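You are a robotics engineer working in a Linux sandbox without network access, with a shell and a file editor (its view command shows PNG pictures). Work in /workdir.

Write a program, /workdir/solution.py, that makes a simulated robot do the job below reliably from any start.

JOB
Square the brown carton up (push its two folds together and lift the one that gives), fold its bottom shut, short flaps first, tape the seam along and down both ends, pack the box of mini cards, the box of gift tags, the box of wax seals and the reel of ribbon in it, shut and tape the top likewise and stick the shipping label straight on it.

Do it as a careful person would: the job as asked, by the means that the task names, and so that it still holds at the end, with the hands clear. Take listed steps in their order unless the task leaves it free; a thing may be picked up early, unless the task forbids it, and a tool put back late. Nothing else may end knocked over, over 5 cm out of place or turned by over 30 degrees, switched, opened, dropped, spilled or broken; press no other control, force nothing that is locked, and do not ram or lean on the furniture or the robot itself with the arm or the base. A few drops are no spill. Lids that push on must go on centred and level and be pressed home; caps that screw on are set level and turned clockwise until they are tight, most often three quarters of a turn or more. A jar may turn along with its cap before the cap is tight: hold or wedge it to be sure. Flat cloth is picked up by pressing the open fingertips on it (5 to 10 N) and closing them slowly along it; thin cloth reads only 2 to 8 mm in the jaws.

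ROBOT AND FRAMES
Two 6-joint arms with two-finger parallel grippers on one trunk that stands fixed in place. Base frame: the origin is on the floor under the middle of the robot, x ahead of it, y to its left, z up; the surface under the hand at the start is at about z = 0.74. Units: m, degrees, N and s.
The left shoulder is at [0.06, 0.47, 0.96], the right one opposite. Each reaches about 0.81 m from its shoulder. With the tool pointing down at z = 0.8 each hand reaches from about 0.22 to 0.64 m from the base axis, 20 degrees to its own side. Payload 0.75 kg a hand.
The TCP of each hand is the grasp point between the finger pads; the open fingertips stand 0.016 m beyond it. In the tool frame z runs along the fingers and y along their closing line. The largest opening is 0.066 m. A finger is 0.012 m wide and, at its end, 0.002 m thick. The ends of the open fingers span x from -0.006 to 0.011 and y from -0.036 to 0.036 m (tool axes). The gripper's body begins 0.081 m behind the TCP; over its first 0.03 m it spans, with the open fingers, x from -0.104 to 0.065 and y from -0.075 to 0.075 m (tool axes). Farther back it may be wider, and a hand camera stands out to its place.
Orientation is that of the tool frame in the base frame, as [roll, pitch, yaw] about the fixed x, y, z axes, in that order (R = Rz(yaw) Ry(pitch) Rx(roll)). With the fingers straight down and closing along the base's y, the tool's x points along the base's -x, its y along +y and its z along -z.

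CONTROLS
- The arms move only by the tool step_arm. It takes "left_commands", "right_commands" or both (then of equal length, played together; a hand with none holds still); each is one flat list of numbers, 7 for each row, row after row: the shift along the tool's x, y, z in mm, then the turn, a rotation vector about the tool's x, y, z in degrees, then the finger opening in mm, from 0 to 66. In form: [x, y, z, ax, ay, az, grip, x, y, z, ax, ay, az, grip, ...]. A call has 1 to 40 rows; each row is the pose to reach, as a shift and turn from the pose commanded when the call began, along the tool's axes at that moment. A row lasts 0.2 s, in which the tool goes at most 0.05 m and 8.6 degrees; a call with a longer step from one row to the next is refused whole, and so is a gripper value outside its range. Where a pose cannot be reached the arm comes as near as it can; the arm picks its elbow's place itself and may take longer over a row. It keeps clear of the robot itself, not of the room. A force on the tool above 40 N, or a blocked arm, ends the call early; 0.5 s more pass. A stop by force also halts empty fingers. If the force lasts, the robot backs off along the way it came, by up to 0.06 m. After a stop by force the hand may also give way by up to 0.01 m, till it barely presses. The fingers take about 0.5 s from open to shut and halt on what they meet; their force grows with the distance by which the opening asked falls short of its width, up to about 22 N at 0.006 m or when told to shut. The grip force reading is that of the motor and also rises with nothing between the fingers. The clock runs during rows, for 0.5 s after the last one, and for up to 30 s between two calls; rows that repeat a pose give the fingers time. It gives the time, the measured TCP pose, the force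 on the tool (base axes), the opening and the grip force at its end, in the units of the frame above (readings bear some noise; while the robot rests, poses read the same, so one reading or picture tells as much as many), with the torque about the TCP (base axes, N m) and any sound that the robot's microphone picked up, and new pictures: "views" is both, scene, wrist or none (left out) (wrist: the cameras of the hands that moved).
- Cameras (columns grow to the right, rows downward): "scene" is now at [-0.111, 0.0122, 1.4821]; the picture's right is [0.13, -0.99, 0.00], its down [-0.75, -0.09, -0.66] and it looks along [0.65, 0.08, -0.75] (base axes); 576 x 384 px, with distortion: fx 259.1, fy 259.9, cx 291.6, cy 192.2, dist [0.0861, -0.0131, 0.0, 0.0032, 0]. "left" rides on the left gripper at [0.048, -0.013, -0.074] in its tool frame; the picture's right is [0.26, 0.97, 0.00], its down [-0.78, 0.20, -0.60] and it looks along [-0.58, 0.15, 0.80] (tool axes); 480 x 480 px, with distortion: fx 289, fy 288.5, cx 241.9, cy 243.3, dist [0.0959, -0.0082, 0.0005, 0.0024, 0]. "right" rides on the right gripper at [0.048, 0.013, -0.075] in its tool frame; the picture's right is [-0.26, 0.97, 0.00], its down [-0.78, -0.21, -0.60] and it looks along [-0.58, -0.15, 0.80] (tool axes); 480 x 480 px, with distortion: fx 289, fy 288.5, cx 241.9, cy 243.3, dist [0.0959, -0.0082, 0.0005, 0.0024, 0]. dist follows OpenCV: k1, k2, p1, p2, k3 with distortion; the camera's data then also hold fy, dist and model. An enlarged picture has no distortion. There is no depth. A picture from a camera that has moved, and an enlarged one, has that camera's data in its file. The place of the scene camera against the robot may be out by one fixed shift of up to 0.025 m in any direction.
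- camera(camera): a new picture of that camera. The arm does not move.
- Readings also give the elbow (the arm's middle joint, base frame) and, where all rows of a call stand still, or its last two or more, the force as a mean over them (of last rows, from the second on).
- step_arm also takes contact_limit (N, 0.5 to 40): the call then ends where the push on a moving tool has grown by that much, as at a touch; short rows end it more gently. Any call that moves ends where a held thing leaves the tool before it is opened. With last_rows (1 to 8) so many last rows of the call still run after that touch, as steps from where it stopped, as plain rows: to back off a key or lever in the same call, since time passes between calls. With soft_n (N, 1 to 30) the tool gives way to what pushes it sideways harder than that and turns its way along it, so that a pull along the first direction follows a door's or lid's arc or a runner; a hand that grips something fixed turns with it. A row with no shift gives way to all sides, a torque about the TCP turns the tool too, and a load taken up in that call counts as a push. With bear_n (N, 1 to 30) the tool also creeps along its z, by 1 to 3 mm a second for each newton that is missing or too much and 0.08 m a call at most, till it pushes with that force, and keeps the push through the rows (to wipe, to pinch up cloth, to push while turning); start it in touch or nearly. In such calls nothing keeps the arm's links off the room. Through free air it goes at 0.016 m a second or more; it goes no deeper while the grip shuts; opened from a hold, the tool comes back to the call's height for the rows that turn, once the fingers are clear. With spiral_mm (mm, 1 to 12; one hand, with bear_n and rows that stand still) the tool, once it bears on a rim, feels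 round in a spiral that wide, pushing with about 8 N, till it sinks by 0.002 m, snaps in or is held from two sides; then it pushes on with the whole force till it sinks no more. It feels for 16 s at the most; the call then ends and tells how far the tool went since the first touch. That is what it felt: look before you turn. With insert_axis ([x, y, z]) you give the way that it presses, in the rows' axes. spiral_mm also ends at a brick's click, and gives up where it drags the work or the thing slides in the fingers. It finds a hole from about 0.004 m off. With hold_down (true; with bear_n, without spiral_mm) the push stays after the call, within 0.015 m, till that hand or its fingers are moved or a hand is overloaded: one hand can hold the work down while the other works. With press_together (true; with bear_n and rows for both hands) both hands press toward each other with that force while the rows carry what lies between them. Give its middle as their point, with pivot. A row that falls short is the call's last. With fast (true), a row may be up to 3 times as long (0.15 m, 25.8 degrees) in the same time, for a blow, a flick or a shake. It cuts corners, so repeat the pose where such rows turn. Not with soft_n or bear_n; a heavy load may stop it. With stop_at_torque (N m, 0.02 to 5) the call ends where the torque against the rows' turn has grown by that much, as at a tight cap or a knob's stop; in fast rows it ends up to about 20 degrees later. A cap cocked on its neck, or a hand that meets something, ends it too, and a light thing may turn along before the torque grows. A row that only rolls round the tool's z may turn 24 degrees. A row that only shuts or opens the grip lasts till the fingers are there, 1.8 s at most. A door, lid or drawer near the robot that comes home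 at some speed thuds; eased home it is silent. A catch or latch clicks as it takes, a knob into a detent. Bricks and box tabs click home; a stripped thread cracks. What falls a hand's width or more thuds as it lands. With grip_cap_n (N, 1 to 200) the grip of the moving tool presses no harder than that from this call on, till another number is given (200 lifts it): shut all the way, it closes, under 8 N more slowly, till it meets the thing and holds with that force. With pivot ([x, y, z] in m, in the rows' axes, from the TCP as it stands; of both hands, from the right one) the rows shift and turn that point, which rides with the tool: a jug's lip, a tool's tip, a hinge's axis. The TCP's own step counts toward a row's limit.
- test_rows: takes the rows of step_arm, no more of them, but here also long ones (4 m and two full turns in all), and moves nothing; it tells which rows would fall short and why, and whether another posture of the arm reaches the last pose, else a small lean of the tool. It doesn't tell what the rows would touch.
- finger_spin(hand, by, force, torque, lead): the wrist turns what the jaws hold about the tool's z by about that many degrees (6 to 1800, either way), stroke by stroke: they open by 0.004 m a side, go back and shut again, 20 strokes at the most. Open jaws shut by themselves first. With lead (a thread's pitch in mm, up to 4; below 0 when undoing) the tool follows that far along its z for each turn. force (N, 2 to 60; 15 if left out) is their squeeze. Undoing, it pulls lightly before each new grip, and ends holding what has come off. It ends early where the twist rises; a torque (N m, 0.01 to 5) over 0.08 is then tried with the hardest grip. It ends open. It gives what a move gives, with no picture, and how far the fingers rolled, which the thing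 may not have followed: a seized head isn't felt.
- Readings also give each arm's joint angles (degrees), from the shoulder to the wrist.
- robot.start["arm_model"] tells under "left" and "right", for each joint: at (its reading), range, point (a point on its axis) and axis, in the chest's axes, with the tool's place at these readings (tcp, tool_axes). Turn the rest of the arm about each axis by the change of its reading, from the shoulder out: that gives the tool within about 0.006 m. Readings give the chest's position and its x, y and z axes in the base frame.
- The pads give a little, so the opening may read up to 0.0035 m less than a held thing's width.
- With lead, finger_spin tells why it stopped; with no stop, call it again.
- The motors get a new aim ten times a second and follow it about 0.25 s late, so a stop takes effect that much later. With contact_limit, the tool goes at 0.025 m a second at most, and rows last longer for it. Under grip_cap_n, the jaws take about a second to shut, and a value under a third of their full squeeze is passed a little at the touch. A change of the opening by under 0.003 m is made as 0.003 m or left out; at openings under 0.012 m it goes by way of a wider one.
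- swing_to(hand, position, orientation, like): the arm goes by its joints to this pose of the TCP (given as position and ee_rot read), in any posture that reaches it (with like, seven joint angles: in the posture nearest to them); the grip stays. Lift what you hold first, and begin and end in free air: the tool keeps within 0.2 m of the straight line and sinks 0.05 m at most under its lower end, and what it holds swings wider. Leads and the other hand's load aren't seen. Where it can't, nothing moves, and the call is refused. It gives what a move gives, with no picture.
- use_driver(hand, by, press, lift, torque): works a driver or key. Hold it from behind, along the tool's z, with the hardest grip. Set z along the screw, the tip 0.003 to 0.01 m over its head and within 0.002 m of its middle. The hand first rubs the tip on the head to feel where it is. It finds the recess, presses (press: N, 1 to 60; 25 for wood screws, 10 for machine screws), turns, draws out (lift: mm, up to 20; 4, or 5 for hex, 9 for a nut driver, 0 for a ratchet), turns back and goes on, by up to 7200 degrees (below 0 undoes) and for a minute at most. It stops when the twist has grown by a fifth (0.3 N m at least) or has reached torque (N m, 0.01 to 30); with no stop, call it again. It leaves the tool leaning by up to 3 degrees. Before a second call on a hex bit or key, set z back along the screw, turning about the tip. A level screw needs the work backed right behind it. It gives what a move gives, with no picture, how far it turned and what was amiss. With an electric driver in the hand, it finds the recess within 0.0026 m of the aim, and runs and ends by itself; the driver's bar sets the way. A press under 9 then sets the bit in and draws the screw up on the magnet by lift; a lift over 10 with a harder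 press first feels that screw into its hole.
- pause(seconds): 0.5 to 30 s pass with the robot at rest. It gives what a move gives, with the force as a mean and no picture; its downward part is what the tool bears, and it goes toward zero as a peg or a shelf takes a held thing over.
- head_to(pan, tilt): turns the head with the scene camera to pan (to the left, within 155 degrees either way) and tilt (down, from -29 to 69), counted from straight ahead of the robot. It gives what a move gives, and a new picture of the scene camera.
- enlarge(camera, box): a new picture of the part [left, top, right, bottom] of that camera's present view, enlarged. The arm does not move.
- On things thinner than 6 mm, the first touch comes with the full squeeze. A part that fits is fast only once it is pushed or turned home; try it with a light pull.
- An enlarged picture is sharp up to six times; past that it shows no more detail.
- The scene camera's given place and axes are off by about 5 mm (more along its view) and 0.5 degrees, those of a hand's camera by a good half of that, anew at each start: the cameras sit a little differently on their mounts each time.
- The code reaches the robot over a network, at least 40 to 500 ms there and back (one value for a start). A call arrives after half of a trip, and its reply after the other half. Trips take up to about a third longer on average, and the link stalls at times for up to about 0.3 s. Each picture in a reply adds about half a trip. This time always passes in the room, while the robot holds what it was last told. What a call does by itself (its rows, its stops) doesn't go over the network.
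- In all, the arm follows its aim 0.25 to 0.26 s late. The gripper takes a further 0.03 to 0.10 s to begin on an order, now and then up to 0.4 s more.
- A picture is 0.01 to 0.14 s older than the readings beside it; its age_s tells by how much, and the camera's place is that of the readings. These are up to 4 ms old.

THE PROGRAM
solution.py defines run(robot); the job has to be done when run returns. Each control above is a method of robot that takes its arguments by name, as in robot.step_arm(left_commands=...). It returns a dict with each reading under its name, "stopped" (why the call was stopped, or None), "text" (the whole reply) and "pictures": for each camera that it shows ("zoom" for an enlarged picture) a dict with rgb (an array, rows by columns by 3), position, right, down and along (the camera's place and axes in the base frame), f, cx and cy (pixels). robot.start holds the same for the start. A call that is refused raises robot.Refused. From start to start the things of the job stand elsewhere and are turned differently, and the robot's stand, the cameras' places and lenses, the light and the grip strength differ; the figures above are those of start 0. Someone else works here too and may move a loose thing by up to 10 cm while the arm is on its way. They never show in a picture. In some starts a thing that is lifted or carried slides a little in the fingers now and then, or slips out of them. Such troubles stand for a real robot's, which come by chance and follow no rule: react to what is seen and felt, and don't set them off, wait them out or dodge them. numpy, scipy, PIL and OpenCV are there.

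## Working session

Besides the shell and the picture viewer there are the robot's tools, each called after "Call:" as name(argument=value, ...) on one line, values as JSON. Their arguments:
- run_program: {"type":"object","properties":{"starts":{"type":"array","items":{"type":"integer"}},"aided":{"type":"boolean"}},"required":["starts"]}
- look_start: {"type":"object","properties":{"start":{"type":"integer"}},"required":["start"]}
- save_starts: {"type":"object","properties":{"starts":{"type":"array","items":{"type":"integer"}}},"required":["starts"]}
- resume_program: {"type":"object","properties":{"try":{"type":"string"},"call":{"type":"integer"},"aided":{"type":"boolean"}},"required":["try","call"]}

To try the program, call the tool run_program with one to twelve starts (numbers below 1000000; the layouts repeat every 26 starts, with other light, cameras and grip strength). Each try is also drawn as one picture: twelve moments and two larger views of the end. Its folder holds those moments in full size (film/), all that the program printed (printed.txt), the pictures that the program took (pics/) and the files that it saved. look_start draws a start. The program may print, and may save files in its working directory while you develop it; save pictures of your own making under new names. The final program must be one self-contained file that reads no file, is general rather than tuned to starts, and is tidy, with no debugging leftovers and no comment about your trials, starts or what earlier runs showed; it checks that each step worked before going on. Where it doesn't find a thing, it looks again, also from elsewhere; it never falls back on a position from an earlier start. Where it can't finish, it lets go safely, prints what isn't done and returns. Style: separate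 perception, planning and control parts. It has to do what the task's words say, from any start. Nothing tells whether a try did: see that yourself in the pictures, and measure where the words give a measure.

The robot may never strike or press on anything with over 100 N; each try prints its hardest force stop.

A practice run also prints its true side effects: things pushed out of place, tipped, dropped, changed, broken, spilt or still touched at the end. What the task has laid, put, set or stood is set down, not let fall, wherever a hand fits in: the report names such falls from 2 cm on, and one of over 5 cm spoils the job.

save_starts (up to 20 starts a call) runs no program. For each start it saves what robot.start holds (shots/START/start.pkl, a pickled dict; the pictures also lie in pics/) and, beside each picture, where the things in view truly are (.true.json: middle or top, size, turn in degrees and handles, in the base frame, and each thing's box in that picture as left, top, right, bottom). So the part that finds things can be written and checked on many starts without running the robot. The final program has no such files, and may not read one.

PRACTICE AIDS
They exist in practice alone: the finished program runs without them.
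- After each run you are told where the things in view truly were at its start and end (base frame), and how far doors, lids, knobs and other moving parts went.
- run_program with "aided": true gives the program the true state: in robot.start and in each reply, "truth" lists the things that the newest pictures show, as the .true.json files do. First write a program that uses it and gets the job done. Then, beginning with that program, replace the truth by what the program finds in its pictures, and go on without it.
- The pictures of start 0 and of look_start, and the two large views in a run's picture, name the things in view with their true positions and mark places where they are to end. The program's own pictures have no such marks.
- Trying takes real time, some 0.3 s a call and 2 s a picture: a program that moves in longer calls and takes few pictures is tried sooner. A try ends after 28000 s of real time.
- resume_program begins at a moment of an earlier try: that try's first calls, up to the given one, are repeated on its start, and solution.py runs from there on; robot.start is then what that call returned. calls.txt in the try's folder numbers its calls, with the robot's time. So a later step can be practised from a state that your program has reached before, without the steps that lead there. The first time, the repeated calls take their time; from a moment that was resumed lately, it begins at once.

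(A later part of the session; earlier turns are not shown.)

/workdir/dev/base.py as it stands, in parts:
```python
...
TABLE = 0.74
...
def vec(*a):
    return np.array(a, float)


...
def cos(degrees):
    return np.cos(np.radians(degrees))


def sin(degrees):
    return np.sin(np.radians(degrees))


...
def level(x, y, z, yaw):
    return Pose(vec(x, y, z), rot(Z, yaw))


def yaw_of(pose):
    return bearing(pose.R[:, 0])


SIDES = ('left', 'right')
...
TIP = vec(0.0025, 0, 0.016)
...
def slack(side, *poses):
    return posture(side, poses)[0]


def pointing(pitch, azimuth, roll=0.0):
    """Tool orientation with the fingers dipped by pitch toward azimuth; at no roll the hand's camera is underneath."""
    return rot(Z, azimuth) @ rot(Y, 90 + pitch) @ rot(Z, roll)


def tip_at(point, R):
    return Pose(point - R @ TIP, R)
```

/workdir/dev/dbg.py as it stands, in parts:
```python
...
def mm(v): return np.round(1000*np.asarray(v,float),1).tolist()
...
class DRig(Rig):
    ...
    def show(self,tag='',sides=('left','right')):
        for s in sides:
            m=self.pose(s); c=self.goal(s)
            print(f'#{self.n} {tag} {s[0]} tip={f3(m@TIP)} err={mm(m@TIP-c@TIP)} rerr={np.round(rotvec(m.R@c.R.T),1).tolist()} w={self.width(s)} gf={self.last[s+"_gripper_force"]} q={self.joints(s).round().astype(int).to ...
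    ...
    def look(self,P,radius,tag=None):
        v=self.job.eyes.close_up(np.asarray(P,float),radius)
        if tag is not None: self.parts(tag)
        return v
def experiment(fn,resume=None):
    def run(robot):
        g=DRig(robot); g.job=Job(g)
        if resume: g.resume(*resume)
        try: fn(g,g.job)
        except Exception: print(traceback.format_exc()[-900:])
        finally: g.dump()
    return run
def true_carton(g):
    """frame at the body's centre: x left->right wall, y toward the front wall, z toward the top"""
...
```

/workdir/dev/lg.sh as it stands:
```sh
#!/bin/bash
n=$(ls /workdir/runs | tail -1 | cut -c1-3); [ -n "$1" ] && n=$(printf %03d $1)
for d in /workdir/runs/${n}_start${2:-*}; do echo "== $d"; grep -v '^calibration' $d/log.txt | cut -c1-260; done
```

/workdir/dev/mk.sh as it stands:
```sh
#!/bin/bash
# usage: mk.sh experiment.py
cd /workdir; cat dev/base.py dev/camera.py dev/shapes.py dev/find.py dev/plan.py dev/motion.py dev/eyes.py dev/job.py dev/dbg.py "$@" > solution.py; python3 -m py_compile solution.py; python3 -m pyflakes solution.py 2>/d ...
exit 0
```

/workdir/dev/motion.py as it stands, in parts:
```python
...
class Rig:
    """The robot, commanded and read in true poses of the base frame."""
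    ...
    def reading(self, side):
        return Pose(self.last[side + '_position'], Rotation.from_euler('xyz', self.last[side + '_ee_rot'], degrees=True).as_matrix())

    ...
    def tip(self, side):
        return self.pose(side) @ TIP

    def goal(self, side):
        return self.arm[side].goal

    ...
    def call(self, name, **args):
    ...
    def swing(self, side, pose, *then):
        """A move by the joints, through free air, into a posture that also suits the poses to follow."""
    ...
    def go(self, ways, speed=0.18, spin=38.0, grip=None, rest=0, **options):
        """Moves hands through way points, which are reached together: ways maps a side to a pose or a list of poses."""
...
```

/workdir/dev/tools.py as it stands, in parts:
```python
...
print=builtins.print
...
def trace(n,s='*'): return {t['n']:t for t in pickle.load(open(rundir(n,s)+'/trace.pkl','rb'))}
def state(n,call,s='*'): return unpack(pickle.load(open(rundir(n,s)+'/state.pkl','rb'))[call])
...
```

```bash
cd /workdir && dev/lg.sh 48; cat exp/e8.py; ls runs/048_start9 runs/048_start9/film start0 start0/pics; cat /tmp/p1.py
```

```text
== /workdir/runs/048_start16
#65 push l tip=[0.4565, 0.1145, 0.7444] err=[9.4, 11.4, 3.4] rerr=[-0.3, -0.6, 1.0] w=0.0503 gf=1.2 q=[30, 43, 96, -114, -38, 67]
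#65 push r tip=[0.4599, -0.2301, 0.7453] err=[10.4, -8.3, 5.3] rerr=[0.3, -0.9, -0.8] w=0.05 gf=0.0 q=[21, 36, 103, 36, 40, -99]
#67 lying [0.4511, 0.0118] [-88.7, 71.3] 0.86 TRUE 0.444 0.003 -88.9 72.6
#72 lying [0.4509, 0.0199] [-88.4, 135.4] 0.82 TRUE 0.443 0.012 -88.9 135.0
#74 lying [0.4532, 0.0348] [-87.8, 135.4] 0.83 TRUE 0.445 0.027 -88.3 135.0
#76 lying [0.4577, 0.0559] [-87.1, 135.3] 0.82 TRUE 0.449 0.048 -87.7 135.0
#79 lying [0.4603, 0.0867] [-85.7, 90.3] 0.76 TRUE 0.453 0.078 -86.0 90.3
#86 pinch r tip=[0.3674, 0.0905, 0.8925] err=[-3.0, 2.7, -0.4] rerr=[0.1, -0.8, 0.2] w=0.002 gf=33.0 q=[72, 42, 96, 42, -44, -112]
  !! #87 right beyond reach by 0.013
  #87 step_arm stopped=None ['right hand out of reach, approached as far as the arm can: row 9 (row 9: joint 6 at its end (1 is at the shoul']
c)
    ~~~~~~~~~~^^^^^^^^^
  File "solution.py", line 906, in stand_up
    rig.go({'right': way[1:]}, speed=0.1)
    ~~~~~~^^^^^^^^^^^^^^^^^^^^^^^^^^^^^^^
  File "solution.py", line 751, in go
    self.play({s: [(w[i].toward(w[i + 1], t), self.grip[s] if grip is None else grip) for i, t in stops]
    ~~~~~~~~~^^^^^^^^^^^^^^^^^^^^^^^^^^^^^^^^^^^^^^^^^^^^^^^^^^^^^^^^^^^^^^^^^^^^^^^^^^^^^^^^^^^^^^^^^^^
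               for s, w in ways.items()}, **options)
               ^^^^^^^^^^^^^^^^^^^^^^^^^^^^^^^^^^^^^
  File "solution.py", line 995, in play
    return super().play(tracks,**o)
           ~~~~~~~~~~~~^^^^^^^^^^^^
  File "solution.py", line 738, in play
    self.check(reply, tracks)
    ~~~~~~~~~~^^^^^^^^^^^^^^^
  File "solution.py", line 716, in check
    raise Trouble('an arm was stopped (%s)' % (reply['stopped'] or 'out of reach'))
<run_path>.Trouble: an arm was stopped (out of reach)

wall 187 s, sim 142.1 calls 87
== /workdir/runs/048_start9
#65 push l tip=[0.4595, 0.1078, 0.7458] err=[10.4, 9.2, 4.8] rerr=[-0.8, -0.9, 0.9] w=0.0505 gf=0.8 q=[32, 42, 99, -107, -31, 66]
#65 push r tip=[0.5167, -0.2331, 0.742] err=[9.7, -12.0, 2.0] rerr=[-0.2, -1.1, -0.7] w=0.0502 gf=0.1 q=[16, 46, 83, 36, 50, -101]
  #66 step_arm stopped=stopped in row 14 (right hand): the force on the tool passed its limit at 40 N (the readin []
^^^^^
  File "solution.py", line 751, in go
    self.play({s: [(w[i].toward(w[i + 1], t), self.grip[s] if grip is None else grip) for i, t in stops]
    ~~~~~~~~~^^^^^^^^^^^^^^^^^^^^^^^^^^^^^^^^^^^^^^^^^^^^^^^^^^^^^^^^^^^^^^^^^^^^^^^^^^^^^^^^^^^^^^^^^^^
               for s, w in ways.items()}, **options)
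               ^^^^^^^^^^^^^^^^^^^^^^^^^^^^^^^^^^^^^
  File "solution.py", line 995, in play
    return super().play(tracks,**o)
           ~~~~~~~~~~~~^^^^^^^^^^^^
  File "solution.py", line 738, in play
    self.check(reply, tracks)
    ~~~~~~~~~~^^^^^^^^^^^^^^^
  File "solution.py", line 716, in check
    raise Trouble('an arm was stopped (%s)' % (reply['stopped'] or 'out of reach'))
<run_path>.Trouble: an arm was stopped (stopped in row 14 (right hand): the force on the tool passed its limit at 40 N (the readings are from after the stop); the commanded pose is now the measured one)

wall 149 s, sim 105.9 calls 66
def main(g):
    c=g.truth['brown carton']; yaw=c['yaw']; ex=heading(yaw); C=vec(*c['centre'][:2],0.74); ez=heading(yaw+90)
    Lf=C-0.1*ex; H=C+0.1*ex; Rf=C+0.24*ex
    g.head(0,48)
    lp=lambda d,z: tipat('left',Lf-d*ex+z*Z,50,yaw)
    rp=lambda p,pitch=65: tipat('right',p,pitch,yaw+180)
    def look(tag): g.zoom(C+0.05*Z,0.33); g.parts(tag)
    g.go(left=[lp(0.03,0.12),lp(0.03,0.03)],right=[rp(Rf+0.03*ex+z*Z) for z in (0.12,0.03)],grip=50)
    dz=press_down(g,dict(left=lp(0.03,0),right=rp(Rf+0.03*ex))); print(dz)
    g.go(left=lp(-0.008,dz['left']),right=rp(Rf-0.012*ex+dz['right']*Z),speed=0.04); g.show('push'); look('push')
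    arc=lambda a,r=0.128,pitch=65: rp(H+r*(np.cos(np.radians(a))*ex+np.sin(np.radians(a))*Z)+(dz['right']+0.002)*Z,pitch)
    g.go(right=[arc(a) for a in (10,20,30,40,50)]+[arc(60,0.124),arc(70,0.12)],speed=0.08); look('70')
    if g.truth['brown carton left wall']['now']<30: return
    c=g.truth['brown carton']; yaw=c['yaw']; ex=heading(yaw); C=vec(*c['centre'][:2],0.74); H=C+0.1*ex; Lf=C-0.1*ex
    g.go(left=tipat('left',Lf-0.002*ex+dz['left']*Z,30,yaw),speed=0.05)
    g.go(right=[arc(a,0.118) for a in (80,90,100,110,120)],speed=0.08); look('120'); g.show('120')
    g.go(right=[arc(a,0.118) for a in (110,100,90,80,70,60)],speed=0.08); look('rel')
    g.go(right=[arc(a,0.118) for a in (70,80,90,100,110,120)]+[arc(130,0.122),arc(140,0.125)],speed=0.08); look('140'); g.show('140')
    g.go(right=[arc(130,0.122)]+[arc(a,0.118) for a in (120,110,100,90,80,70,60)],speed=0.08); look('rel')
    g.call('pause',seconds=5); look('5s')
run=experiment(main)
runs/048_start9:
calls.txt
film
film.png
log.txt
pic
pics
printed.txt
solution.py
state.pkl
trace.pkl

runs/048_start9/film:
00_0s.png
01_10s.png
02_19s.png
03_34s.png
04_46s.png
05_52s.png
06_65s.png
07_73s.png
08_80s.png
09_92s.png
10_98s.png
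11_106s.png

start0:
pics

start0/pics:
000_left.json
000_left.png
000_right.json
000_right.png
000_scene.json
000_scene.png
exec(open('/workdir/dev/tools.py').read())
def path(side,poses):
    best=None
    for like in (np.zeros(6),vec(0,0,0,180,0,0)):
        q=like; m=1e9; Q=[]
        for P in poses:
            n=solve(side,P,q)
            if Q: n[[3,5]]=q[[3,5]]+wrap(n[[3,5]]-q[[3,5]])
            q=n; Q.append(q); m=min(m,(q-LIMITS[:,0]).min(),(LIMITS[:,1]-q).min())
        if best is None or m>best[0]: best=m,np.abs(np.array(Q)[:,4]).min()
    return f'{best[0]:.0f}/{best[1]:.0f}/{1000*(STRETCH-max(norm(reach_of(side,P)) for P in poses)):.0f}'
if __name__=='__main__':
  for site in ((0.365,-0.045,-55),(0.36,-0.03,-55),(0.36,-0.03,-65),(0.35,-0.04,-45),(0.38,-0.03,-55)):
    for z in (0.9105,0.843):
        rim=level(site[0],site[1],z,site[2]); o=[]
        for s in SIDES:
            o.append(f'{s[0]}: short '+path(s,[short_flap_pose(rim,s,a) for a in range(-50,91,10)]))
            o.append('pl '+path(s,[pliers_pose(rim,s,0.012,u) for u in (0.085,0,-0.036)]))
            o.append('long '+path(s,[long_flap_pose(rim,s,*p) for p in ((-0.06,0.05),(0.012,0.052),(0.05,0))]))
        G=grip_on_gun(55)
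        o.append('gun '+path('right',[gun_pose(rim,*p)@G for p in [(-0.15,-0.04,3),(-0.085,-0.04,3),(-0.098,0.028,3),(0,0,3),(0.14,0,3),(0.14,0,20),(0.14,0,40),(0.14,0,60),(0.09,-0.05,60)]]))
        print(site,z,' '.join(o))
  for yaw in (-100,-85,-70,-60):
    for x,y in ((0.40,-0.05),(0.45,-0.1),(0.40,-0.17)):
        F=level(x,y,TABLE,yaw)@Pose(-0.07*X); C=lying_carton(*F.p[:2],yaw,90).pose
        print(yaw,x,y,'stop',path('left',[stop_pose(F,0.02,0.1,50),stop_pose(F,0,0,50),stop_pose(F,0,0,36)]),'lift',path('right',[lift_pose(F,0,0.16,0.1)]+[lift_pose(F,a,0.12) for a in range(0,151,10)]),
          'pinch',path('right',[flap_pinch(C,0.07,15)]+[flap_pinch(P,0,15-1.5*i) for i,P in enumerate(standing_up(C,SITE))]))
```

View /workdir/start0/pics/000_scene.png

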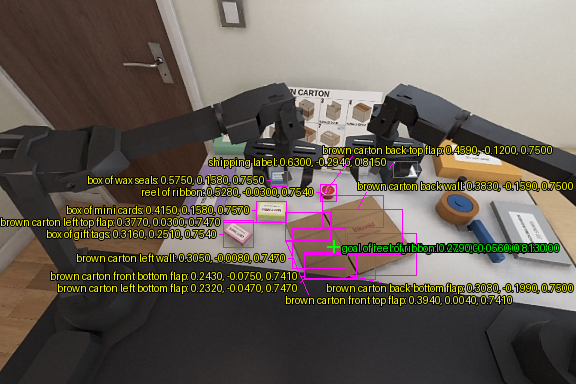

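```bash
cd /workdir && cat > /tmp/t1.py <<'E'
exec(open('/workdir/dev/tools.py').read())
for s in (16,9):
    T=trace(48,s)
    for n in range(61,67):
        st=state(48,n,s); g=Rig.__new__(Rig); g.__dict__.update(st['rig'])
        print(s,n,T[n]['name'],[(x[0],mm(g.tip(x)-g.goal(x)@TIP),'trim',mm(g.arm[x].trim.p),'drag',np.round(g.arm[x].drag,1).tolist(),'sent-read',mm(g.arm[x].sent.p-g.reading(x).p),np.round(g.last[x+'_force'],0).tolist()) for x in SIDES])
E
python3 /tmp/t1.py; dev/mm.py 3 0.6 48 'film/1*.png' >/dev/null; python3 - <<'E'
from PIL import Image
a=Image.open('/workdir/runs/048_start9/film/11_106s.png'); b=Image.open('/workdir/runs/048_start9/film/10_98s.png'); print(a.size)
M=Image.new('RGB',(a.width*2,a.height)); M.paste(b,(0,0)); M.paste(a,(a.width,0)); M.save('/workdir/out/m.png')
E
```

```text
16 61 swing_to [('l', [-1.6, 0.2, -6.3], 'trim', [0.0, 0.0, 0.0], 'drag', [1.0, -1.0], 'sent-read', [3.5, -1.2, 5.0], [-12.0, 6.0, 2.0]), ('r', [0.4, 0.3, -0.4], 'trim', [0.0, 0.0, 0.0], 'drag', [0.0, 0.0], 'sent-read', [-0.5, -0.3, 1.1], [2.0, 1.0, 3.0])]
16 62 swing_to [('l', [-1.3, 0.1, -6.3], 'trim', [0.0, 0.0, 0.0], 'drag', [1.0, -0.2], 'sent-read', [3.2, -1.1, 5.0], [-9.0, 5.0, 3.0]), ('r', [-3.2, -2.9, -5.9], 'trim', [0.0, 0.0, 0.0], 'drag', [1.0, 1.0], 'sent-read', [5.2, 3.7, 4.4], [-12.0, -5.0, 2.0])]
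16 63 step_arm [('l', [-2.0, 0.5, -4.7], 'trim', [1.8, -0.4, 4.6], 'drag', [-1.0, 0.7], 'sent-read', [1.5, -0.2, 1.5], [0.0, 0.0, 5.0]), ('r', [-4.6, -3.3, -5.2], 'trim', [4.4, 3.2, 5.1], 'drag', [-0.8, -1.0], 'sent-read', [0.3, 1.9, 0.1], [4.0, 1.0, 5.0])]
16 64 step_arm [('l', [-2.0, 0.3, -5.4], 'trim', [1.8, -0.4, 4.6], 'drag', [1.0, -1.0], 'sent-read', [6.6, -2.3, 23.5], [12.0, -7.0, -9.0]), ('r', [1.5, -0.6, -3.0], 'trim', [4.4, 3.2, 5.1], 'drag', [1.0, -1.0], 'sent-read', [10.4, 6.3, 20.3], [-2.0, -2.0, -9.0])]
16 65 step_arm [('l', [9.4, 11.4, 3.4], 'trim', [1.8, -0.4, 4.6], 'drag', [1.0, -1.0], 'sent-read', [-5.9, -12.6, -0.3], [-12.0, 20.0, 16.0]), ('r', [10.4, -8.3, 5.3], 'trim', [4.4, 3.2, 5.1], 'drag', [1.0, -1.0], 'sent-read', [-3.7, 12.0, -1.7], [-7.0, -14.0, 16.0])]
16 66 step_arm [('l', [11.2, 12.4, 3.3], 'trim', [1.8, -0.4, 4.6], 'drag', [1.0, -1.0], 'sent-read', [-7.7, -13.6, -0.2], [-7.0, 18.0, 15.0]), ('r', [18.4, -3.5, 24.3], 'trim', [4.4, 3.2, 5.1], 'drag', [1.0, -1.0], 'sent-read', [-11.4, 7.8, -19.7], [-12.0, -16.0, 20.0])]
9 61 swing_to [('l', [-3.0, 1.2, -7.9], 'trim', [0.0, 0.0, 0.0], 'drag', [1.0, -1.0], 'sent-read', [4.8, -2.2, 6.6], [-14.0, 8.0, 2.0]), ('r', [-1.1, -0.4, -3.8], 'trim', [0.0, 0.0, 0.0], 'drag', [0.0, 0.0], 'sent-read', [0.8, 0.1, 4.7], [-1.0, -0.0, -2.0])]
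9 62 swing_to [('l', [-2.5, 1.0, -7.7], 'trim', [0.0, 0.0, 0.0], 'drag', [1.0, -0.2], 'sent-read', [4.3, -2.1, 6.4], [-12.0, 6.0, 2.0]), ('r', [-2.8, -3.3, -7.7], 'trim', [0.0, 0.0, 0.0], 'drag', [1.0, 1.0], 'sent-read', [4.3, 3.4, 6.6], [-14.0, -4.0, 2.0])]
9 63 step_arm [('l', [-4.6, 2.1, -4.8], 'trim', [4.3, -1.9, 4.7], 'drag', [-0.2, -1.0], 'sent-read', [4.0, -2.0, 1.6], [-6.0, 5.0, 6.0]), ('r', [-5.6, -2.6, -6.0], 'trim', [5.3, 2.5, 6.0], 'drag', [-1.0, -1.0], 'sent-read', [1.6, 1.3, 0.6], [1.0, 0.0, 5.0])]
9 64 step_arm [('l', [0.6, 0.2, -2.5], 'trim', [4.3, -1.9, 4.7], 'drag', [1.0, -1.0], 'sent-read', [8.8, -5.4, 17.1], [-6.0, 3.0, -2.0]), ('r', [3.8, 0.3, -0.7], 'trim', [5.3, 2.5, 6.0], 'drag', [1.0, -1.0], 'sent-read', [9.2, 4.0, 25.0], [-1.0, -1.0, -6.0])]
9 65 step_arm [('l', [10.4, 9.2, 4.8], 'trim', [4.3, -1.9, 4.7], 'drag', [1.0, -1.0], 'sent-read', [-4.3, -12.2, -1.5], [-15.0, 23.0, 20.0]), ('r', [9.7, -12.0, 2.0], 'trim', [5.3, 2.5, 6.0], 'drag', [1.0, -1.0], 'sent-read', [-2.3, 15.1, 2.5], [-6.0, -12.0, 9.0])]
9 66 step_arm [('l', [12.7, 9.8, 5.3], 'trim', [4.3, -1.9, 4.7], 'drag', [1.0, -1.0], 'sent-read', [-6.5, -12.7, -2.0], [-2.0, 1.0, 2.0]), ('r', [0.0, 0.0, 0.0], 'trim', [0.0, 0.0, 0.0], 'drag', [0.0, 0.0], 'sent-read', [0.0, 0.0, 0.0], [14.0, 3.0, -0.0])]
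(640, 400)
```

View /workdir/out/m.png

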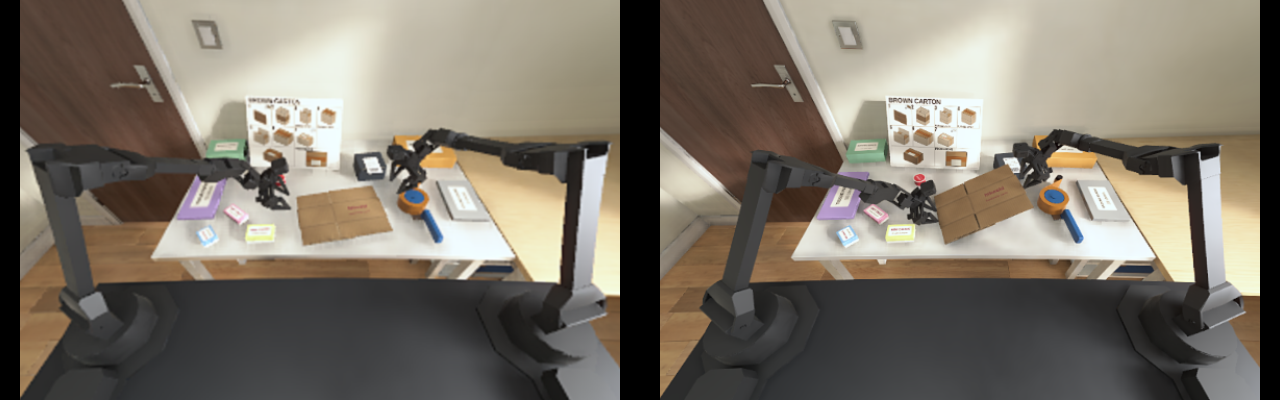

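```bash
cd /workdir && grep -H -E "push|^#[0-9]+ 70" runs/0{03,04,05,06,07,08,09,10,11,12,13,29}_*/log.txt | cut -c1-230 | head -50; cat exp/e1.py exp/e6.py exp/e7.py | cut -c1-200
```

```text
runs/012_start16/log.txt:#5 t=10.2 push l p=[0.4459, 0.1093, 0.7623] err=[5.9, 8.9, 6.1] rerr=[-0.1, -0.7, 0.4] F=[-13.6, 18.9, 12.0] w=0.0505 gf=1.4 q=[31, 43, 95, 65, 37, -111]
runs/012_start16/log.txt:#5 t=10.2 push r p=[0.445, -0.2467, 0.7564] err=[5.0, -14.2, 2.3] rerr=[-0.7, -0.8, 0.1] F=[-11.5, -15.5, 6.0] w=0.0499 gf=0.1 q=[20, 35, 106, 40, 36, -102]
runs/012_start16/log.txt:push carton [0.444, 0.0, 0.741] -90.0 0 {'left wall': 2.0, 'back wall': 178.0, 'left bottom flap': 0.0, 'left top flap': 0.0, 'right bottom flap': -0.0, 'back top flap': 0.0, 'front bottom flap': 0.1, 'fro
def run(robot):
    g=DRig(robot); print(os.getcwd())
    try:
        g.swing('left',pm('left',[0.30,0.42,1.05],90,0)); g.show()
        G=vec(0.47,-0.467,0.77)
        for az,pitch,d in ((0,90,vec(-0.05,0,0.14)),(0,90,vec(0.03,0,0.12)),(0,60,vec(0.0,0.1,0.12)),(-40,50,vec(0.02,0.16,0.08))):
            P=pm('right',G+d,pitch,az)
            P=pm('right',G+d,pitch,az,0) if pitch==90 else pm('right',G+d,pitch,az,180)
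            print(solve('right',P))
            try: g.swing('right',P)
            except robot.Refused as e: print(e); continue
            g.show('gun',['right'])
            g.cam('right')
        g.swing('right',pm('right',[0.30,-0.2,1.1],90,0))
        g.head(-38,42)
        g.zoom(vec(0.54,-0.44,0.77),0.16); g.zoom(vec(0.41,-0.49,0.77),0.16)
        g.head(0,40)
        # gripper views
        g.swing('right',pm('right',[0.30,-0.05,1.0],0,90,0)); g.show('h',['right'])
        g.zoom(vec(0.3,-0.14,1.0),0.25)
        g.go(right=pm('right',[0.30,-0.05,1.0],0,90,90)); g.show('h',['right'])
        g.zoom(vec(0.3,-0.14,1.0),0.25)
        g.go(right=pm('right',[0.30,-0.05,1.0],0,90,135),grip=0); g.show('h',['right'])
        g.zoom(vec(0.3,-0.14,1.0),0.25)
        g.go(right=pm('right',[0.30,-0.05,1.0],0,90,45)); g.show('h',['right'])
        g.zoom(vec(0.3,-0.14,1.0),0.25)
        g.cam('right')
    finally: g.dump()
def main(g):
    g.head(-12,45)
    GT=gun_in_tool(g); print(GT)
    c=g.truth['brown carton']; yaw=c['yaw']; ex=heading(yaw); C=vec(*c['centre'][:2],0.74)
    lp=lambda z: tipat('left',C-0.06*ex+z*Z,50,yaw+20)
    g.go(left=[lp(0.15),lp(0.0)],grip=40); g.show('hold',['left'])
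    def T(s,z,beta): return gun_pose(C+s*ex+(0.011+0.012+z)*Z,yaw,beta)@GT.inv()
    def look(tag,size=0.22):
        r=g.read('right')@GT@ROLLER
        g.zoom(r+0.02*Z,size); G=g.read('right')@gun_in_tool(g); g.show(tag,['right']); print('   roller',f3(G@ROLLER-C),'xg',f3(G.R[:,0]),'zg',f3(G.R[:,2]),'carton',g.truth['brown carton']['centre'],
    print(solve('right',T(0.06,0.04,10)),solve('right',T(0.2,0.0,10)))
    g.go(right=[T(0.2,0.08,10),T(0.06,0.04,10)],speed=0.1); look('above')
    GT=gun_in_tool(g); print(GT)
    for z in (0.02,0.01,0.0,-0.005): g.go(right=T(0.06,z,10),speed=0.03); look(f'z{z}')
    for s in (0.08,0.12,0.16): g.go(right=T(s,-0.005,10),speed=0.03); look(f's{s}')
    g.go(right=T(0.18,0.04,10),speed=0.03); look('lift')
    g.go(right=T(0.16,0.08,10),speed=0.03); look('lift')
    g.go(right=T(0.10,0.12,10),speed=0.03); look('back')
    g.go(right=T(0.10,0.12,-20),speed=0.05,spin=15); look('tilt')
run=experiment(main,('008_start5',26))
def main(g):
    g.head(-12,45)
    GT=gun_in_tool(g); print(GT)
    c=g.truth['brown carton']; yaw=c['yaw']; ex=heading(yaw); C=vec(*c['centre'][:2],0.74)
    lp=lambda z: tipat('left',C-0.07*ex+z*Z,50,yaw+20)
    g.go(left=[lp(0.15),lp(0.005)],grip=40); g.show('hold',['left'])
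    def T(s,z,beta): return gun_pose(C+s*ex+(0.011+0.012+z)*Z,yaw,beta)@GT.inv()
    def look(tag,size=0.22):
        r=g.read('right')@GT@ROLLER
        g.zoom(r+0.0*Z,size); G=g.read('right')@gun_in_tool(g); g.show(tag,['right']); print('   roller',f3(G@ROLLER-C),'xg',f3(G.R[:,0]),'zg',f3(G.R[:,2]),'carton',g.truth['brown carton']['centre'],[
    g.go(right=[T(0.2,0.08,10),T(0.03,0.04,45)],speed=0.1); look('above',0.1); g.cam('left')
    GT=gun_in_tool(g); print(GT)
    for z in (0.0,-0.01,-0.015): g.go(right=T(0.03,z,45),speed=0.03); look(f'z{z}')
    for s in (0.05,0.09,0.13): g.go(right=T(s,-0.015,45),speed=0.03); look(f's{s}')
    g.cam('left')
    g.go(right=T(0.15,0.03,45),speed=0.03); look('lift')
    g.go(right=T(0.15,0.05,10),speed=0.03); look('lift')
    g.go(right=T(0.10,0.08,10),speed=0.03); look('back')
run=experiment(main,('008_start5',26))grep: runs/003_*/log.txt: No such file or directory
grep: runs/004_*/log.txt: No such file or directory
```

```bash
cd /workdir && cat > exp/a5.py <<'E'
def main(g,J):
    def now():
        g.look((0.47,-0.05,0.76),0.25); c=g.fresh['brown carton']
        return level(*c['centre'][:2],TABLE,c['yaw']), f"{g.fresh['brown carton left wall']['now']}/t{c.get('tilt')}"
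    F,_=now()
    first=True
    for (lp,lr),(rp,rr) in (((76,0),(52,0)),((76,0),(65,0)),((50,0),(52,0)),((68,0),(40,0)),((84,0),(58,0))):
        L=lambda b,h: tip_at(F@vec(-0.1-b+0.0065*sin(lp)*-1,0,h+0.0065*cos(lp)),pointing(lp,yaw_of(F),lr))
        R=lambda a,r,h=0: tip_at(F@vec(0.1+r*cos(a)+0.0065*sin(rp),0,r*sin(a)+h+0.0065*cos(rp)),pointing(rp,yaw_of(F)+180,rr))
        print('variant',lp,rp,slack('left',L(0,0)),slack('right',R(0,0.14)))
        if first:
            g.swing('left',L(0.02,0.1)); g.swing('right',R(0,0.16,0.1)); first=False
        g.go({'left':L(0.015,0.025),'right':R(0,0.155,0.025)},grip=50)
        g.go({'left':L(0.015,-0.002),'right':R(0,0.155,-0.002)},speed=0.05); g.show('down')
        o=[]
        for d in (0.003,0.008):
            g.go({'left':L(-d,-0.002),'right':R(0,0.14-d,-0.002)},speed=0.04,rest=1); o.append(now()[1])
        g.show('push')
        for a in (8,16):
            g.go({'right':R(a,0.132)},speed=0.04,rest=1); o.append(now()[1])
        print('   ->',o)
        g.go({'right':[R(0,0.145),R(0,0.16,0.02)],'left':[L(0,0),L(0.02,0.02)]},speed=0.06); F,s=now(); print('   after',s)
run=experiment(main,('048_start9',60))
E
dev/mk.sh exp/a5.py; sed -n 55,62p runs/048_start9/calls.txt | cut -c1-120
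```

```text
55 79.7 s head_to
56 80.3 s enlarge
57 89.5 s swing_to
58 90.5 s swing_to
59 91.6 s head_to
60 92.2 s enlarge
61 95.9 s swing_to
62 98.0 s swing_to
```

Call:
resume_program(try="048_start9", call=60, aided=true)

```text
start 9: the program ran to its end; ended at 92 s after 1 calls; force stops 0; side effects: none; picture: runs/049_start9/film.png
truly, at the start (base frame, m): brown carton middle [0.472, 0.007, 0.741], turned -80.0 degrees; box of mini cards middle [0.378, 0.234, 0.757], turned -88.0 degrees; brown carton inside top [0.428, 0.0, 0.813], turned -80.0 degrees; box of gift tags middle [0.469, 0.345, 0.754], turned -128.0 degrees; box of wax seals middle [0.37, 0.419, 0.755], turned 40.0 degrees; reel of ribbon middle [0.664, 0.202, 0.754], turned 37.0 degrees; shipping label middle [0.69, -0.204, 0.815], turned -83.0 degrees; brown carton left wall middle [0.466, 0.037, 0.747], turned to 2.0 degrees (shut 90.0, open 0.0); brown carton left bottom flap middle [0.386, 0.023, 0.747], turned to 0.0 degrees (shut 90.0, open 0.0); brown carton front bottom flap middle [0.388, -0.008, 0.741], turned to 0.0 degrees (shut 90.0, open 0.0); brown carton left top flap middle [0.547, 0.051, 0.747], turned to 0.0 degrees (shut 90.0, open 0.0); brown carton back bottom flap middle [0.412, -0.145, 0.75], turned to 0.0 degrees (shut 90.0, open 0.0); brown carton front top flap middle [0.556, 0.022, 0.741], turned to 0.0 degrees (shut 90.0, open 0.0); brown carton back wall middle [0.496, -0.131, 0.75], turned to 178.0 degrees (shut 90.0, open 0.0); pack of tissue paper middle [0.585, 0.5, 0.748], turned 2.0 degrees; brown carton back top flap middle [0.58, -0.116, 0.75], turned to 0.0 degrees (shut 90.0, open 0.0)
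truly, at the end (base frame, m): brown carton middle [0.472, 0.007, 0.741], turned -80.0 degrees; box of mini cards middle [0.378, 0.234, 0.757], turned -88.0 degrees; brown carton inside top [0.428, 0.0, 0.813], turned -80.0 degrees; box of gift tags middle [0.469, 0.345, 0.754], turned -128.0 degrees; box of wax seals middle [0.37, 0.419, 0.755], turned 40.0 degrees; reel of ribbon middle [0.664, 0.202, 0.754], turned 37.0 degrees; shipping label middle [0.69, -0.204, 0.815], turned -83.0 degrees; blue tape gun middle [0.491, -0.357, 0.769], turned 5.0 degrees
truly, parts that move: brown carton left wall turns from 90 (shut) to 0 (open) degrees: 2 at the start, 2 to 2 on the way, 2 at the end; brown carton left bottom flap turns from 90 (shut) to 0 (open) degrees: 0 at the start, 0 to 0 on the way, 0 at the end; brown carton front bottom flap turns from 90 (shut) to 0 (open) degrees: 0 at the start, 0 to 0 on the way, 0 at the end; brown carton left top flap turns from 90 (shut) to 0 (open) degrees: 0 at the start, 0 to 0 on the way, 0 at the end; brown carton back bottom flap turns from 90 (shut) to 0 (open) degrees: 0 at the start, 0 to 0 on the way, 0 at the end; brown carton front top flap turns from 90 (shut) to 0 (open) degrees: 0 at the start, 0 to 0 on the way, 0 at the end; brown carton back wall turns from 90 (shut) to 0 (open) degrees: 178 at the start, 178 to 178 on the way, 178 at the end; brown carton back top flap turns from 90 (shut) to 0 (open) degrees: 0 at the start, 0 to 0 on the way, 0 at the end
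```

```bash
cd /workdir && dev/lg.sh
```

```text
== /workdir/runs/049_start9
Traceback (most recent call last):
  File "solution.py", line 1011, in run
    try: fn(g,g.job)
         ~~^^^^^^^^^
  File "solution.py", line 1041, in main
    F,_=now()
        ~~~^^
  File "solution.py", line 1040, in now
    return level(*c['centre'][:2],TABLE,c['yaw']), f"{g.fresh['brown carton left wall']['now']}/t{c.get('tilt')}"
                                                      ~~~~~~~^^^^^^^^^^^^^^^^^^^^^^^^^^
KeyError: 'brown carton left wall'

wall 0 s, sim 91.6 calls 61
```

```bash
cd /workdir && python3 - <<'E'
s=open('exp/a5.py').read()
s=s.replace("""g.look((0.47,-0.05,0.76),0.25); c=g.fresh['brown carton']""","""g.call('head_to',pan=0,tilt=48); c=g.fresh['brown carton']""").replace("""{g.fresh['brown carton left wall']['now']}""","{true_carton(g)[1]}")
open('exp/a5.py','w').write(s)
E
dev/mk.sh exp/a5.py
```

```text
(no output)
```

Call:
resume_program(try="048_start9", call=60, aided=true)

```text
start 9: the program ran to its end; ended at 93 s after 1 calls; force stops 0; side effects: none; picture: runs/050_start9/film.png
truly, at the start (base frame, m): brown carton middle [0.472, 0.007, 0.741], turned -80.0 degrees; box of mini cards middle [0.378, 0.234, 0.757], turned -88.0 degrees; brown carton inside top [0.428, 0.0, 0.813], turned -80.0 degrees; box of gift tags middle [0.469, 0.345, 0.754], turned -128.0 degrees; box of wax seals middle [0.37, 0.419, 0.755], turned 40.0 degrees; reel of ribbon middle [0.664, 0.202, 0.754], turned 37.0 degrees; shipping label middle [0.69, -0.204, 0.815], turned -83.0 degrees; brown carton left wall middle [0.466, 0.037, 0.747], turned to 2.0 degrees (shut 90.0, open 0.0); brown carton left bottom flap middle [0.386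, 0.023, 0.747], turned to 0.0 degrees (shut 90.0, open 0.0); brown carton front bottom flap middle [0.388, -0.008, 0.741], turned to 0.0 degrees (shut 90.0, open 0.0); brown carton left top flap middle [0.547, 0.051, 0.747], turned to 0.0 degrees (shut 90.0, open 0.0); brown carton back bottom flap middle [0.412, -0.145, 0.75], turned to 0.0 degrees (shut 90.0, open 0.0); brown carton front top flap middle [0.556, 0.022, 0.741], turned to 0.0 degrees (shut 90.0, open 0.0); brown carton back wall middle [0.496, -0.131, 0.75], turned to 178.0 degrees (shut 90.0, open 0.0); pack of tissue paper middle [0.585, 0.5, 0.748], turned 2.0 degrees; brown carton back top flap middle [0.58, -0.116, 0.75], turned to 0.0 degrees (shut 90.0, open 0.0)
truly, at the end (base frame, m): brown carton middle [0.472, 0.007, 0.741], turned -80.0 degrees; box of mini cards middle [0.378, 0.234, 0.757], turned -88.0 degrees; brown carton inside top [0.428, 0.0, 0.813], turned -80.0 degrees; box of gift tags middle [0.469, 0.345, 0.754], turned -128.0 degrees; box of wax seals middle [0.37, 0.419, 0.755], turned 40.0 degrees; reel of ribbon middle [0.664, 0.202, 0.754], turned 37.0 degrees; shipping label middle [0.69, -0.204, 0.815], turned -83.0 degrees; blue tape gun middle [0.491, -0.357, 0.769], turned 5.0 degrees
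truly, parts that move: brown carton left wall turns from 90 (shut) to 0 (open) degrees: 2 at the start, 2 to 2 on the way, 2 at the end; brown carton left bottom flap turns from 90 (shut) to 0 (open) degrees: 0 at the start, 0 to 0 on the way, 0 at the end; brown carton front bottom flap turns from 90 (shut) to 0 (open) degrees: 0 at the start, 0 to 0 on the way, 0 at the end; brown carton left top flap turns from 90 (shut) to 0 (open) degrees: 0 at the start, 0 to 0 on the way, 0 at the end; brown carton back bottom flap turns from 90 (shut) to 0 (open) degrees: 0 at the start, 0 to 0 on the way, 0 at the end; brown carton front top flap turns from 90 (shut) to 0 (open) degrees: 0 at the start, 0 to 0 on the way, 0 at the end; brown carton back wall turns from 90 (shut) to 0 (open) degrees: 178 at the start, 178 to 178 on the way, 178 at the end; brown carton back top flap turns from 90 (shut) to 0 (open) degrees: 0 at the start, 0 to 0 on the way, 0 at the end
```

```bash
cd /workdir && dev/lg.sh
```

```text
== /workdir/runs/050_start9
Traceback (most recent call last):
  File "solution.py", line 1011, in run
    try: fn(g,g.job)
         ~~^^^^^^^^^
  File "solution.py", line 1041, in main
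    F,_=now()
        ~~~^^
  File "solution.py", line 1040, in now
    return level(*c['centre'][:2],TABLE,c['yaw']), f"{true_carton(g)[1]}/t{c.get('tilt')}"
                                                      ~~~~~~~~~~~^^^
  File "solution.py", line 1026, in true_carton
    ex=unit(ex-ez*(ex@ez)); ey=np.cross(ez,ex)
                   ~~^~~
ValueError: matmul: Input operand 1 does not have enough dimensions (has 0, gufunc core with signature (n?,k),(k,m?)->(n?,m?) requires 1)

wall 0 s, sim 93.3 calls 61
```

```bash
cd /workdir && cat > /tmp/t1.py <<'E'
exec(open('/workdir/dev/tools.py').read())
for r,n in ((50,61),(49,61),(48,59),(48,60),(48,3)):
    t=trace(r,9)[n]; print(r,n,t['name'],[(x['name'][6:],x.get('now')) for x in t['reply'].get('truth',[])])
E
python3 /tmp/t1.py
```

```text
50 61 head_to [('carton', None), (' mini cards', None), ('carton inside', None), (' gift tags', None), (' wax seals', None), ('f ribbon', None), ('ng label', None), ('ape gun', None)]
49 61 enlarge [('carton', None), (' mini cards', None), ('carton inside', None), (' gift tags', None), (' wax seals', None), ('f ribbon', None), ('ng label', None), ('ape gun', None)]
48 59 head_to [('carton', None), (' mini cards', None), ('carton inside', None), (' gift tags', None), (' wax seals', None), ('f ribbon', None), ('ng label', None), ('ape gun', None)]
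48 60 enlarge [('carton', None), (' mini cards', None), ('carton inside', None), (' gift tags', None), (' wax seals', None), ('f ribbon', None), ('ng label', None), ('ape gun', None)]
48 3 head_to [('carton', None), (' mini cards', None), ('carton inside', None), (' gift tags', None), (' wax seals', None), ('f ribbon', None), ('ng label', None), ('ape gun', None)]
```

```bash
cd /workdir && python3 - <<'E'
s=open('exp/a5.py').read()
s=s.replace("""{true_carton(g)[1]}""","""{[t['now'] for k,t in g.fresh.items() if 'wall' in k][:1]}""").replace("g.call('head_to',pan=0,tilt=48)","g.look((0.47,-0.05,0.76),0.25)").replace("for a in (8,16):","for a in (8,20):")
open('exp/a5.py','w').write(s)
E
dev/mk.sh exp/a5.py
```

```text
(no output)
```

Call:
resume_program(try="048_start9", call=60, aided=true)

```text
start 9: the program ran to its end; ended at 101 s after 6 calls; force stops 1, the hardest at 40 N; side effects: order gun is still touched; picture: runs/051_start9/film.png
truly, at the start (base frame, m): brown carton middle [0.472, 0.007, 0.741], turned -80.0 degrees; box of mini cards middle [0.378, 0.234, 0.757], turned -88.0 degrees; brown carton inside top [0.428, 0.0, 0.813], turned -80.0 degrees; box of gift tags middle [0.469, 0.345, 0.754], turned -128.0 degrees; box of wax seals middle [0.37, 0.419, 0.755], turned 40.0 degrees; reel of ribbon middle [0.664, 0.202, 0.754], turned 37.0 degrees; shipping label middle [0.69, -0.204, 0.815], turned -83.0 degrees; brown carton left wall middle [0.466, 0.037, 0.747], turned to 2.0 degrees (shut 90.0, open 0.0); brown carton left bottom flap middle [0.386, 0.023, 0.747], turned to 0.0 degrees (shut 90.0, open 0.0); brown carton front bottom flap middle [0.388, -0.008, 0.741], turned to 0.0 degrees (shut 90.0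, open 0.0); brown carton left top flap middle [0.547, 0.051, 0.747], turned to 0.0 degrees (shut 90.0, open 0.0); brown carton back bottom flap middle [0.412, -0.145, 0.75], turned to 0.0 degrees (shut 90.0, open 0.0); brown carton front top flap middle [0.556, 0.022, 0.741], turned to 0.0 degrees (shut 90.0, open 0.0); brown carton back wall middle [0.496, -0.131, 0.75], turned to 178.0 degrees (shut 90.0, open 0.0); pack of tissue paper middle [0.585, 0.5, 0.748], turned 2.0 degrees; brown carton back top flap middle [0.58, -0.116, 0.75], turned to 0.0 degrees (shut 90.0, open 0.0)
truly, at the end (base frame, m): brown carton middle [0.472, 0.007, 0.741], turned -80.0 degrees; box of mini cards middle [0.378, 0.234, 0.757], turned -88.0 degrees; brown carton inside top [0.428, 0.0, 0.813], turned -80.0 degrees; box of gift tags middle [0.469, 0.345, 0.754], turned -128.0 degrees; box of wax seals middle [0.37, 0.419, 0.755], turned 40.0 degrees; reel of ribbon middle [0.664, 0.202, 0.754], turned 37.0 degrees; shipping label middle [0.69, -0.204, 0.815], turned -83.0 degrees; brown carton left wall middle [0.466, 0.037, 0.747], turned to 2.0 degrees (shut 90.0, open 0.0); blue tape gun middle [0.5, -0.343, 0.769], turned 4.0 degrees; brown carton left top flap middle [0.547, 0.051, 0.747], turned to 0.0 degrees (shut 90.0, open 0.0); brown carton back wall middle [0.496, -0.131, 0.75], turned to 178.0 degrees (shut 90.0, open 0.0); brown carton left bottom flap middle [0.386, 0.023, 0.747], turned to 0.0 degrees (shut 90.0, open 0.0); brown carton right bottom flap middle [0.42, -0.174, 0.744], turned to -0.0 degrees (shut 90.0, open 0.0); brown carton back top flap middle [0.58, -0.116, 0.75], turned to 0.0 degrees (shut 90.0, open 0.0); brown carton front top flap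 middle [0.556, 0.022, 0.741], turned to 0.0 degrees (shut 90.0, open 0.0); brown carton front bottom flap middle [0.388, -0.008, 0.741], turned to 0.0 degrees (shut 90.0, open 0.0)
truly, parts that move: brown carton left wall turns from 90 (shut) to 0 (open) degrees: 2 at the start, 2 to 2 on the way, 2 at the end; brown carton left bottom flap turns from 90 (shut) to 0 (open) degrees: 0 at the start, 0 to 0 on the way, 0 at the end; brown carton front bottom flap turns from 90 (shut) to 0 (open) degrees: 0 at the start, 0 to 0 on the way, 0 at the end; brown carton left top flap turns from 90 (shut) to 0 (open) degrees: 0 at the start, 0 to 0 on the way, 0 at the end; brown carton back bottom flap turns from 90 (shut) to 0 (open) degrees: 0 at the start, 0 to 0 on the way, 0 at the end; brown carton front top flap turns from 90 (shut) to 0 (open) degrees: 0 at the start, 0 to 0 on the way, 0 at the end; brown carton back wall turns from 90 (shut) to 0 (open) degrees: 178 at the start, 178 to 178 on the way, 178 at the end; brown carton back top flap turns from 90 (shut) to 0 (open) degrees: 0 at the start, 0 to 0 on the way, 0 at the end
```

```bash
cd /workdir && dev/lg.sh
```

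```text
== /workdir/runs/051_start9
variant 76 52 25.309030867333846 21.541347376437486
#65 down l tip=[0.4489, 0.1307, 0.7427] err=[-2.1, 4.3, 3.1] rerr=[0.6, 0.8, 0.3] w=0.0484 gf=0.1 q=[38, 43, 86, 12, 42, -53]
#65 down r tip=[0.524, -0.2483, 0.7601] err=[6.8, 0.9, 18.1] rerr=[0.3, -0.3, -1.2] w=0.0502 gf=0.4 q=[9, 47, 82, 51, 57, -115]
  #66 step_arm stopped=stopped in row 4 (left hand): the force on the tool passed its limit at 40 N (the readings []
^^^^^^^
  File "solution.py", line 751, in go
    self.play({s: [(w[i].toward(w[i + 1], t), self.grip[s] if grip is None else grip) for i, t in stops]
    ~~~~~~~~~^^^^^^^^^^^^^^^^^^^^^^^^^^^^^^^^^^^^^^^^^^^^^^^^^^^^^^^^^^^^^^^^^^^^^^^^^^^^^^^^^^^^^^^^^^^
               for s, w in ways.items()}, **options)
               ^^^^^^^^^^^^^^^^^^^^^^^^^^^^^^^^^^^^^
  File "solution.py", line 995, in play
    return super().play(tracks,**o)
           ~~~~~~~~~~~~^^^^^^^^^^^^
  File "solution.py", line 738, in play
    self.check(reply, tracks)
    ~~~~~~~~~~^^^^^^^^^^^^^^^
  File "solution.py", line 716, in check
    raise Trouble('an arm was stopped (%s)' % (reply['stopped'] or 'out of reach'))
<run_path>.Trouble: an arm was stopped (stopped in row 4 (left hand): the force on the tool passed its limit at 40 N (the readings are from after the stop); the commanded pose is now the measured one)

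wall 11 s, sim 100.5 calls 66
```

```bash
cd /workdir
cat > exp/a5.py <<'E'
def main(g,J):
    def now():
        g.look((0.47,-0.05,0.76),0.25); c=g.fresh['brown carton']
        return level(*c['centre'][:2],TABLE,c['yaw']), f"{[t['now'] for k,t in g.fresh.items() if 'wall' in k][:1]}/t{c.get('tilt')}"
    F,_=now()
    first=True
    for lp,rp,rh in ((72,66,0.002),(72,66,-0.001),(72,66,0.005),(65,66,0.0),(50,66,0.003)):
        L=lambda b,h: tip_at(F@vec(-0.1-b+0.0065*sin(lp)*-1,0,h+0.0065*cos(lp)),pointing(lp,yaw_of(F)))
        R=lambda a,r,h=0: tip_at(F@vec(0.1+r*cos(a)+0.0065*sin(rp),0,r*sin(a)+h+0.0065*cos(rp)),pointing(rp,yaw_of(F)+180))
        print('variant',lp,rp,rh)
        if first:
            g.swing('left',L(0.02,0.1)); g.swing('right',R(0,0.16,0.1)); first=False
        g.go({'left':L(0.008,0.02),'right':R(0,0.152,0.02)},grip=50)
        g.go({'left':L(0.008,-0.004),'right':R(0,0.152,rh+0.003)},speed=0.05); g.show('down')
        o=[]
        for d in (0.008,0.016):
            g.go({'right':R(0,0.14-d,rh)},speed=0.04,rest=1); o.append(now()[1]); g.show('push',['right'])
        g.go({'right':[R(a,0.124,rh) for a in (8,20)]},speed=0.04,rest=1); o.append(now()[1])
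        print('   ->',o)
        g.go({'right':[R(0,0.145,0.004),R(0,0.16,0.02)]},speed=0.06); g.go({'left':L(0.012,0.02)}); F,s=now(); print('   after',s)
run=experiment(main,('048_start9',60))
E
dev/mk.sh exp/a5.py
```

```text
(no output)
```

Call:
resume_program(try="048_start9", call=60, aided=true)

```text
start 9: the program ran to its end; ended at 148 s after 58 calls; force stops 0; side effects: none; picture: runs/052_start9/film.png
truly, at the start (base frame, m): brown carton middle [0.472, 0.007, 0.741], turned -80.0 degrees; box of mini cards middle [0.378, 0.234, 0.757], turned -88.0 degrees; brown carton inside top [0.428, 0.0, 0.813], turned -80.0 degrees; box of gift tags middle [0.469, 0.345, 0.754], turned -128.0 degrees; box of wax seals middle [0.37, 0.419, 0.755], turned 40.0 degrees; reel of ribbon middle [0.664, 0.202, 0.754], turned 37.0 degrees; shipping label middle [0.69, -0.204, 0.815], turned -83.0 degrees; brown carton left wall middle [0.466, 0.037, 0.747], turned to 2.0 degrees (shut 90.0, open 0.0); brown carton left bottom flap middle [0.386, 0.023, 0.747], turned to 0.0 degrees (shut 90.0, open 0.0); brown carton front bottom flap middle [0.388, -0.008, 0.741], turned to 0.0 degrees (shut 90.0, open 0.0); brown carton left top flap middle [0.547, 0.051, 0.747], turned to 0.0 degrees (shut 90.0, open 0.0); brown carton back bottom flap middle [0.412, -0.145, 0.75], turned to 0.0 degrees (shut 90.0, open 0.0); brown carton front top flap middle [0.556, 0.022, 0.741], turned to 0.0 degrees (shut 90.0, open 0.0); brown carton back wall middle [0.496, -0.131, 0.75], turned to 178.0 degrees (shut 90.0, open 0.0); pack of tissue paper middle [0.585, 0.5, 0.748], turned 2.0 degrees; brown carton back top flap middle [0.58, -0.116, 0.75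], turned to 0.0 degrees (shut 90.0, open 0.0)
truly, at the end (base frame, m): brown carton middle [0.469, 0.068, 0.741], turned -82.0 degrees; box of mini cards middle [0.373, 0.257, 0.757], turned -81.0 degrees; brown carton inside top [0.425, 0.062, 0.813], turned -82.0 degrees; box of gift tags middle [0.469, 0.345, 0.754], turned -128.0 degrees; box of wax seals middle [0.37, 0.419, 0.755], turned 40.0 degrees; reel of ribbon middle [0.664, 0.202, 0.754], turned 37.0 degrees; shipping label middle [0.69, -0.204, 0.815], turned -83.0 degrees; brown carton left wall middle [0.465, 0.098, 0.747], turned to 2.0 degrees (shut 90.0, open 0.0); brown carton right wall middle [0.492, -0.1, 0.744], turned to 2.0 degrees (shut 90.0, open 0.0); brown carton left bottom flap middle [0.384, 0.087, 0.747], turned to 0.1 degrees (shut 90.0, open 0.0); brown carton left top flap middle [0.546, 0.109, 0.747], turned to 0.1 degrees (shut 90.0, open 0.0); brown carton right bottom flap middle [0.411, -0.111, 0.744], turned to -0.1 degrees (shut 90.0, open 0.0); brown carton back wall middle [0.488, -0.07, 0.75], turned to 178.0 degrees (shut 90.0, open 0.0); blue tape gun middle [0.491, -0.357, 0.769], turned 5.0 degrees; brown carton front bottom flap middle [0.384, 0.057, 0.742], turned to 0.0 degrees (shut 90.0, open 0.0); brown carton front top flap middle [0.554, 0.08, 0.742], turned to 0.1 degrees (shut 90.0, open 0.0)
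truly, parts that move: brown carton left wall turns from 90 (shut) to 0 (open) degrees: 2 at the start, 2 to 2 on the way, 2 at the end; brown carton left bottom flap turns from 90 (shut) to 0 (open) degrees: 0 at the start, 0 to 0.1 on the way, 0.1 at the end; brown carton front bottom flap turns from 90 (shut) to 0 (open) degrees: 0 at the start, 0 to 0.1 on the way, 0 at the end; brown carton left top flap turns from 90 (shut) to 0 (open) degrees: 0 at the start, 0 to 0.1 on the way, 0.1 at the end; brown carton back bottom flap turns from 90 (shut) to 0 (open) degrees: 0 at the start, 0 to 0.2 on the way, 0.2 at the end; brown carton front top flap turns from 90 (shut) to 0 (open) degrees: 0 at the start, 0 to 0.2 on the way, 0.1 at the end; brown carton back wall turns from 90 (shut) to 0 (open) degrees: 178 at the start, 178 to 178 on the way, 178 at the end; brown carton back top flap turns from 90 (shut) to 0 (open) degrees: 0 at the start, 0 to 0.2 on the way, 0.2 at the end
```

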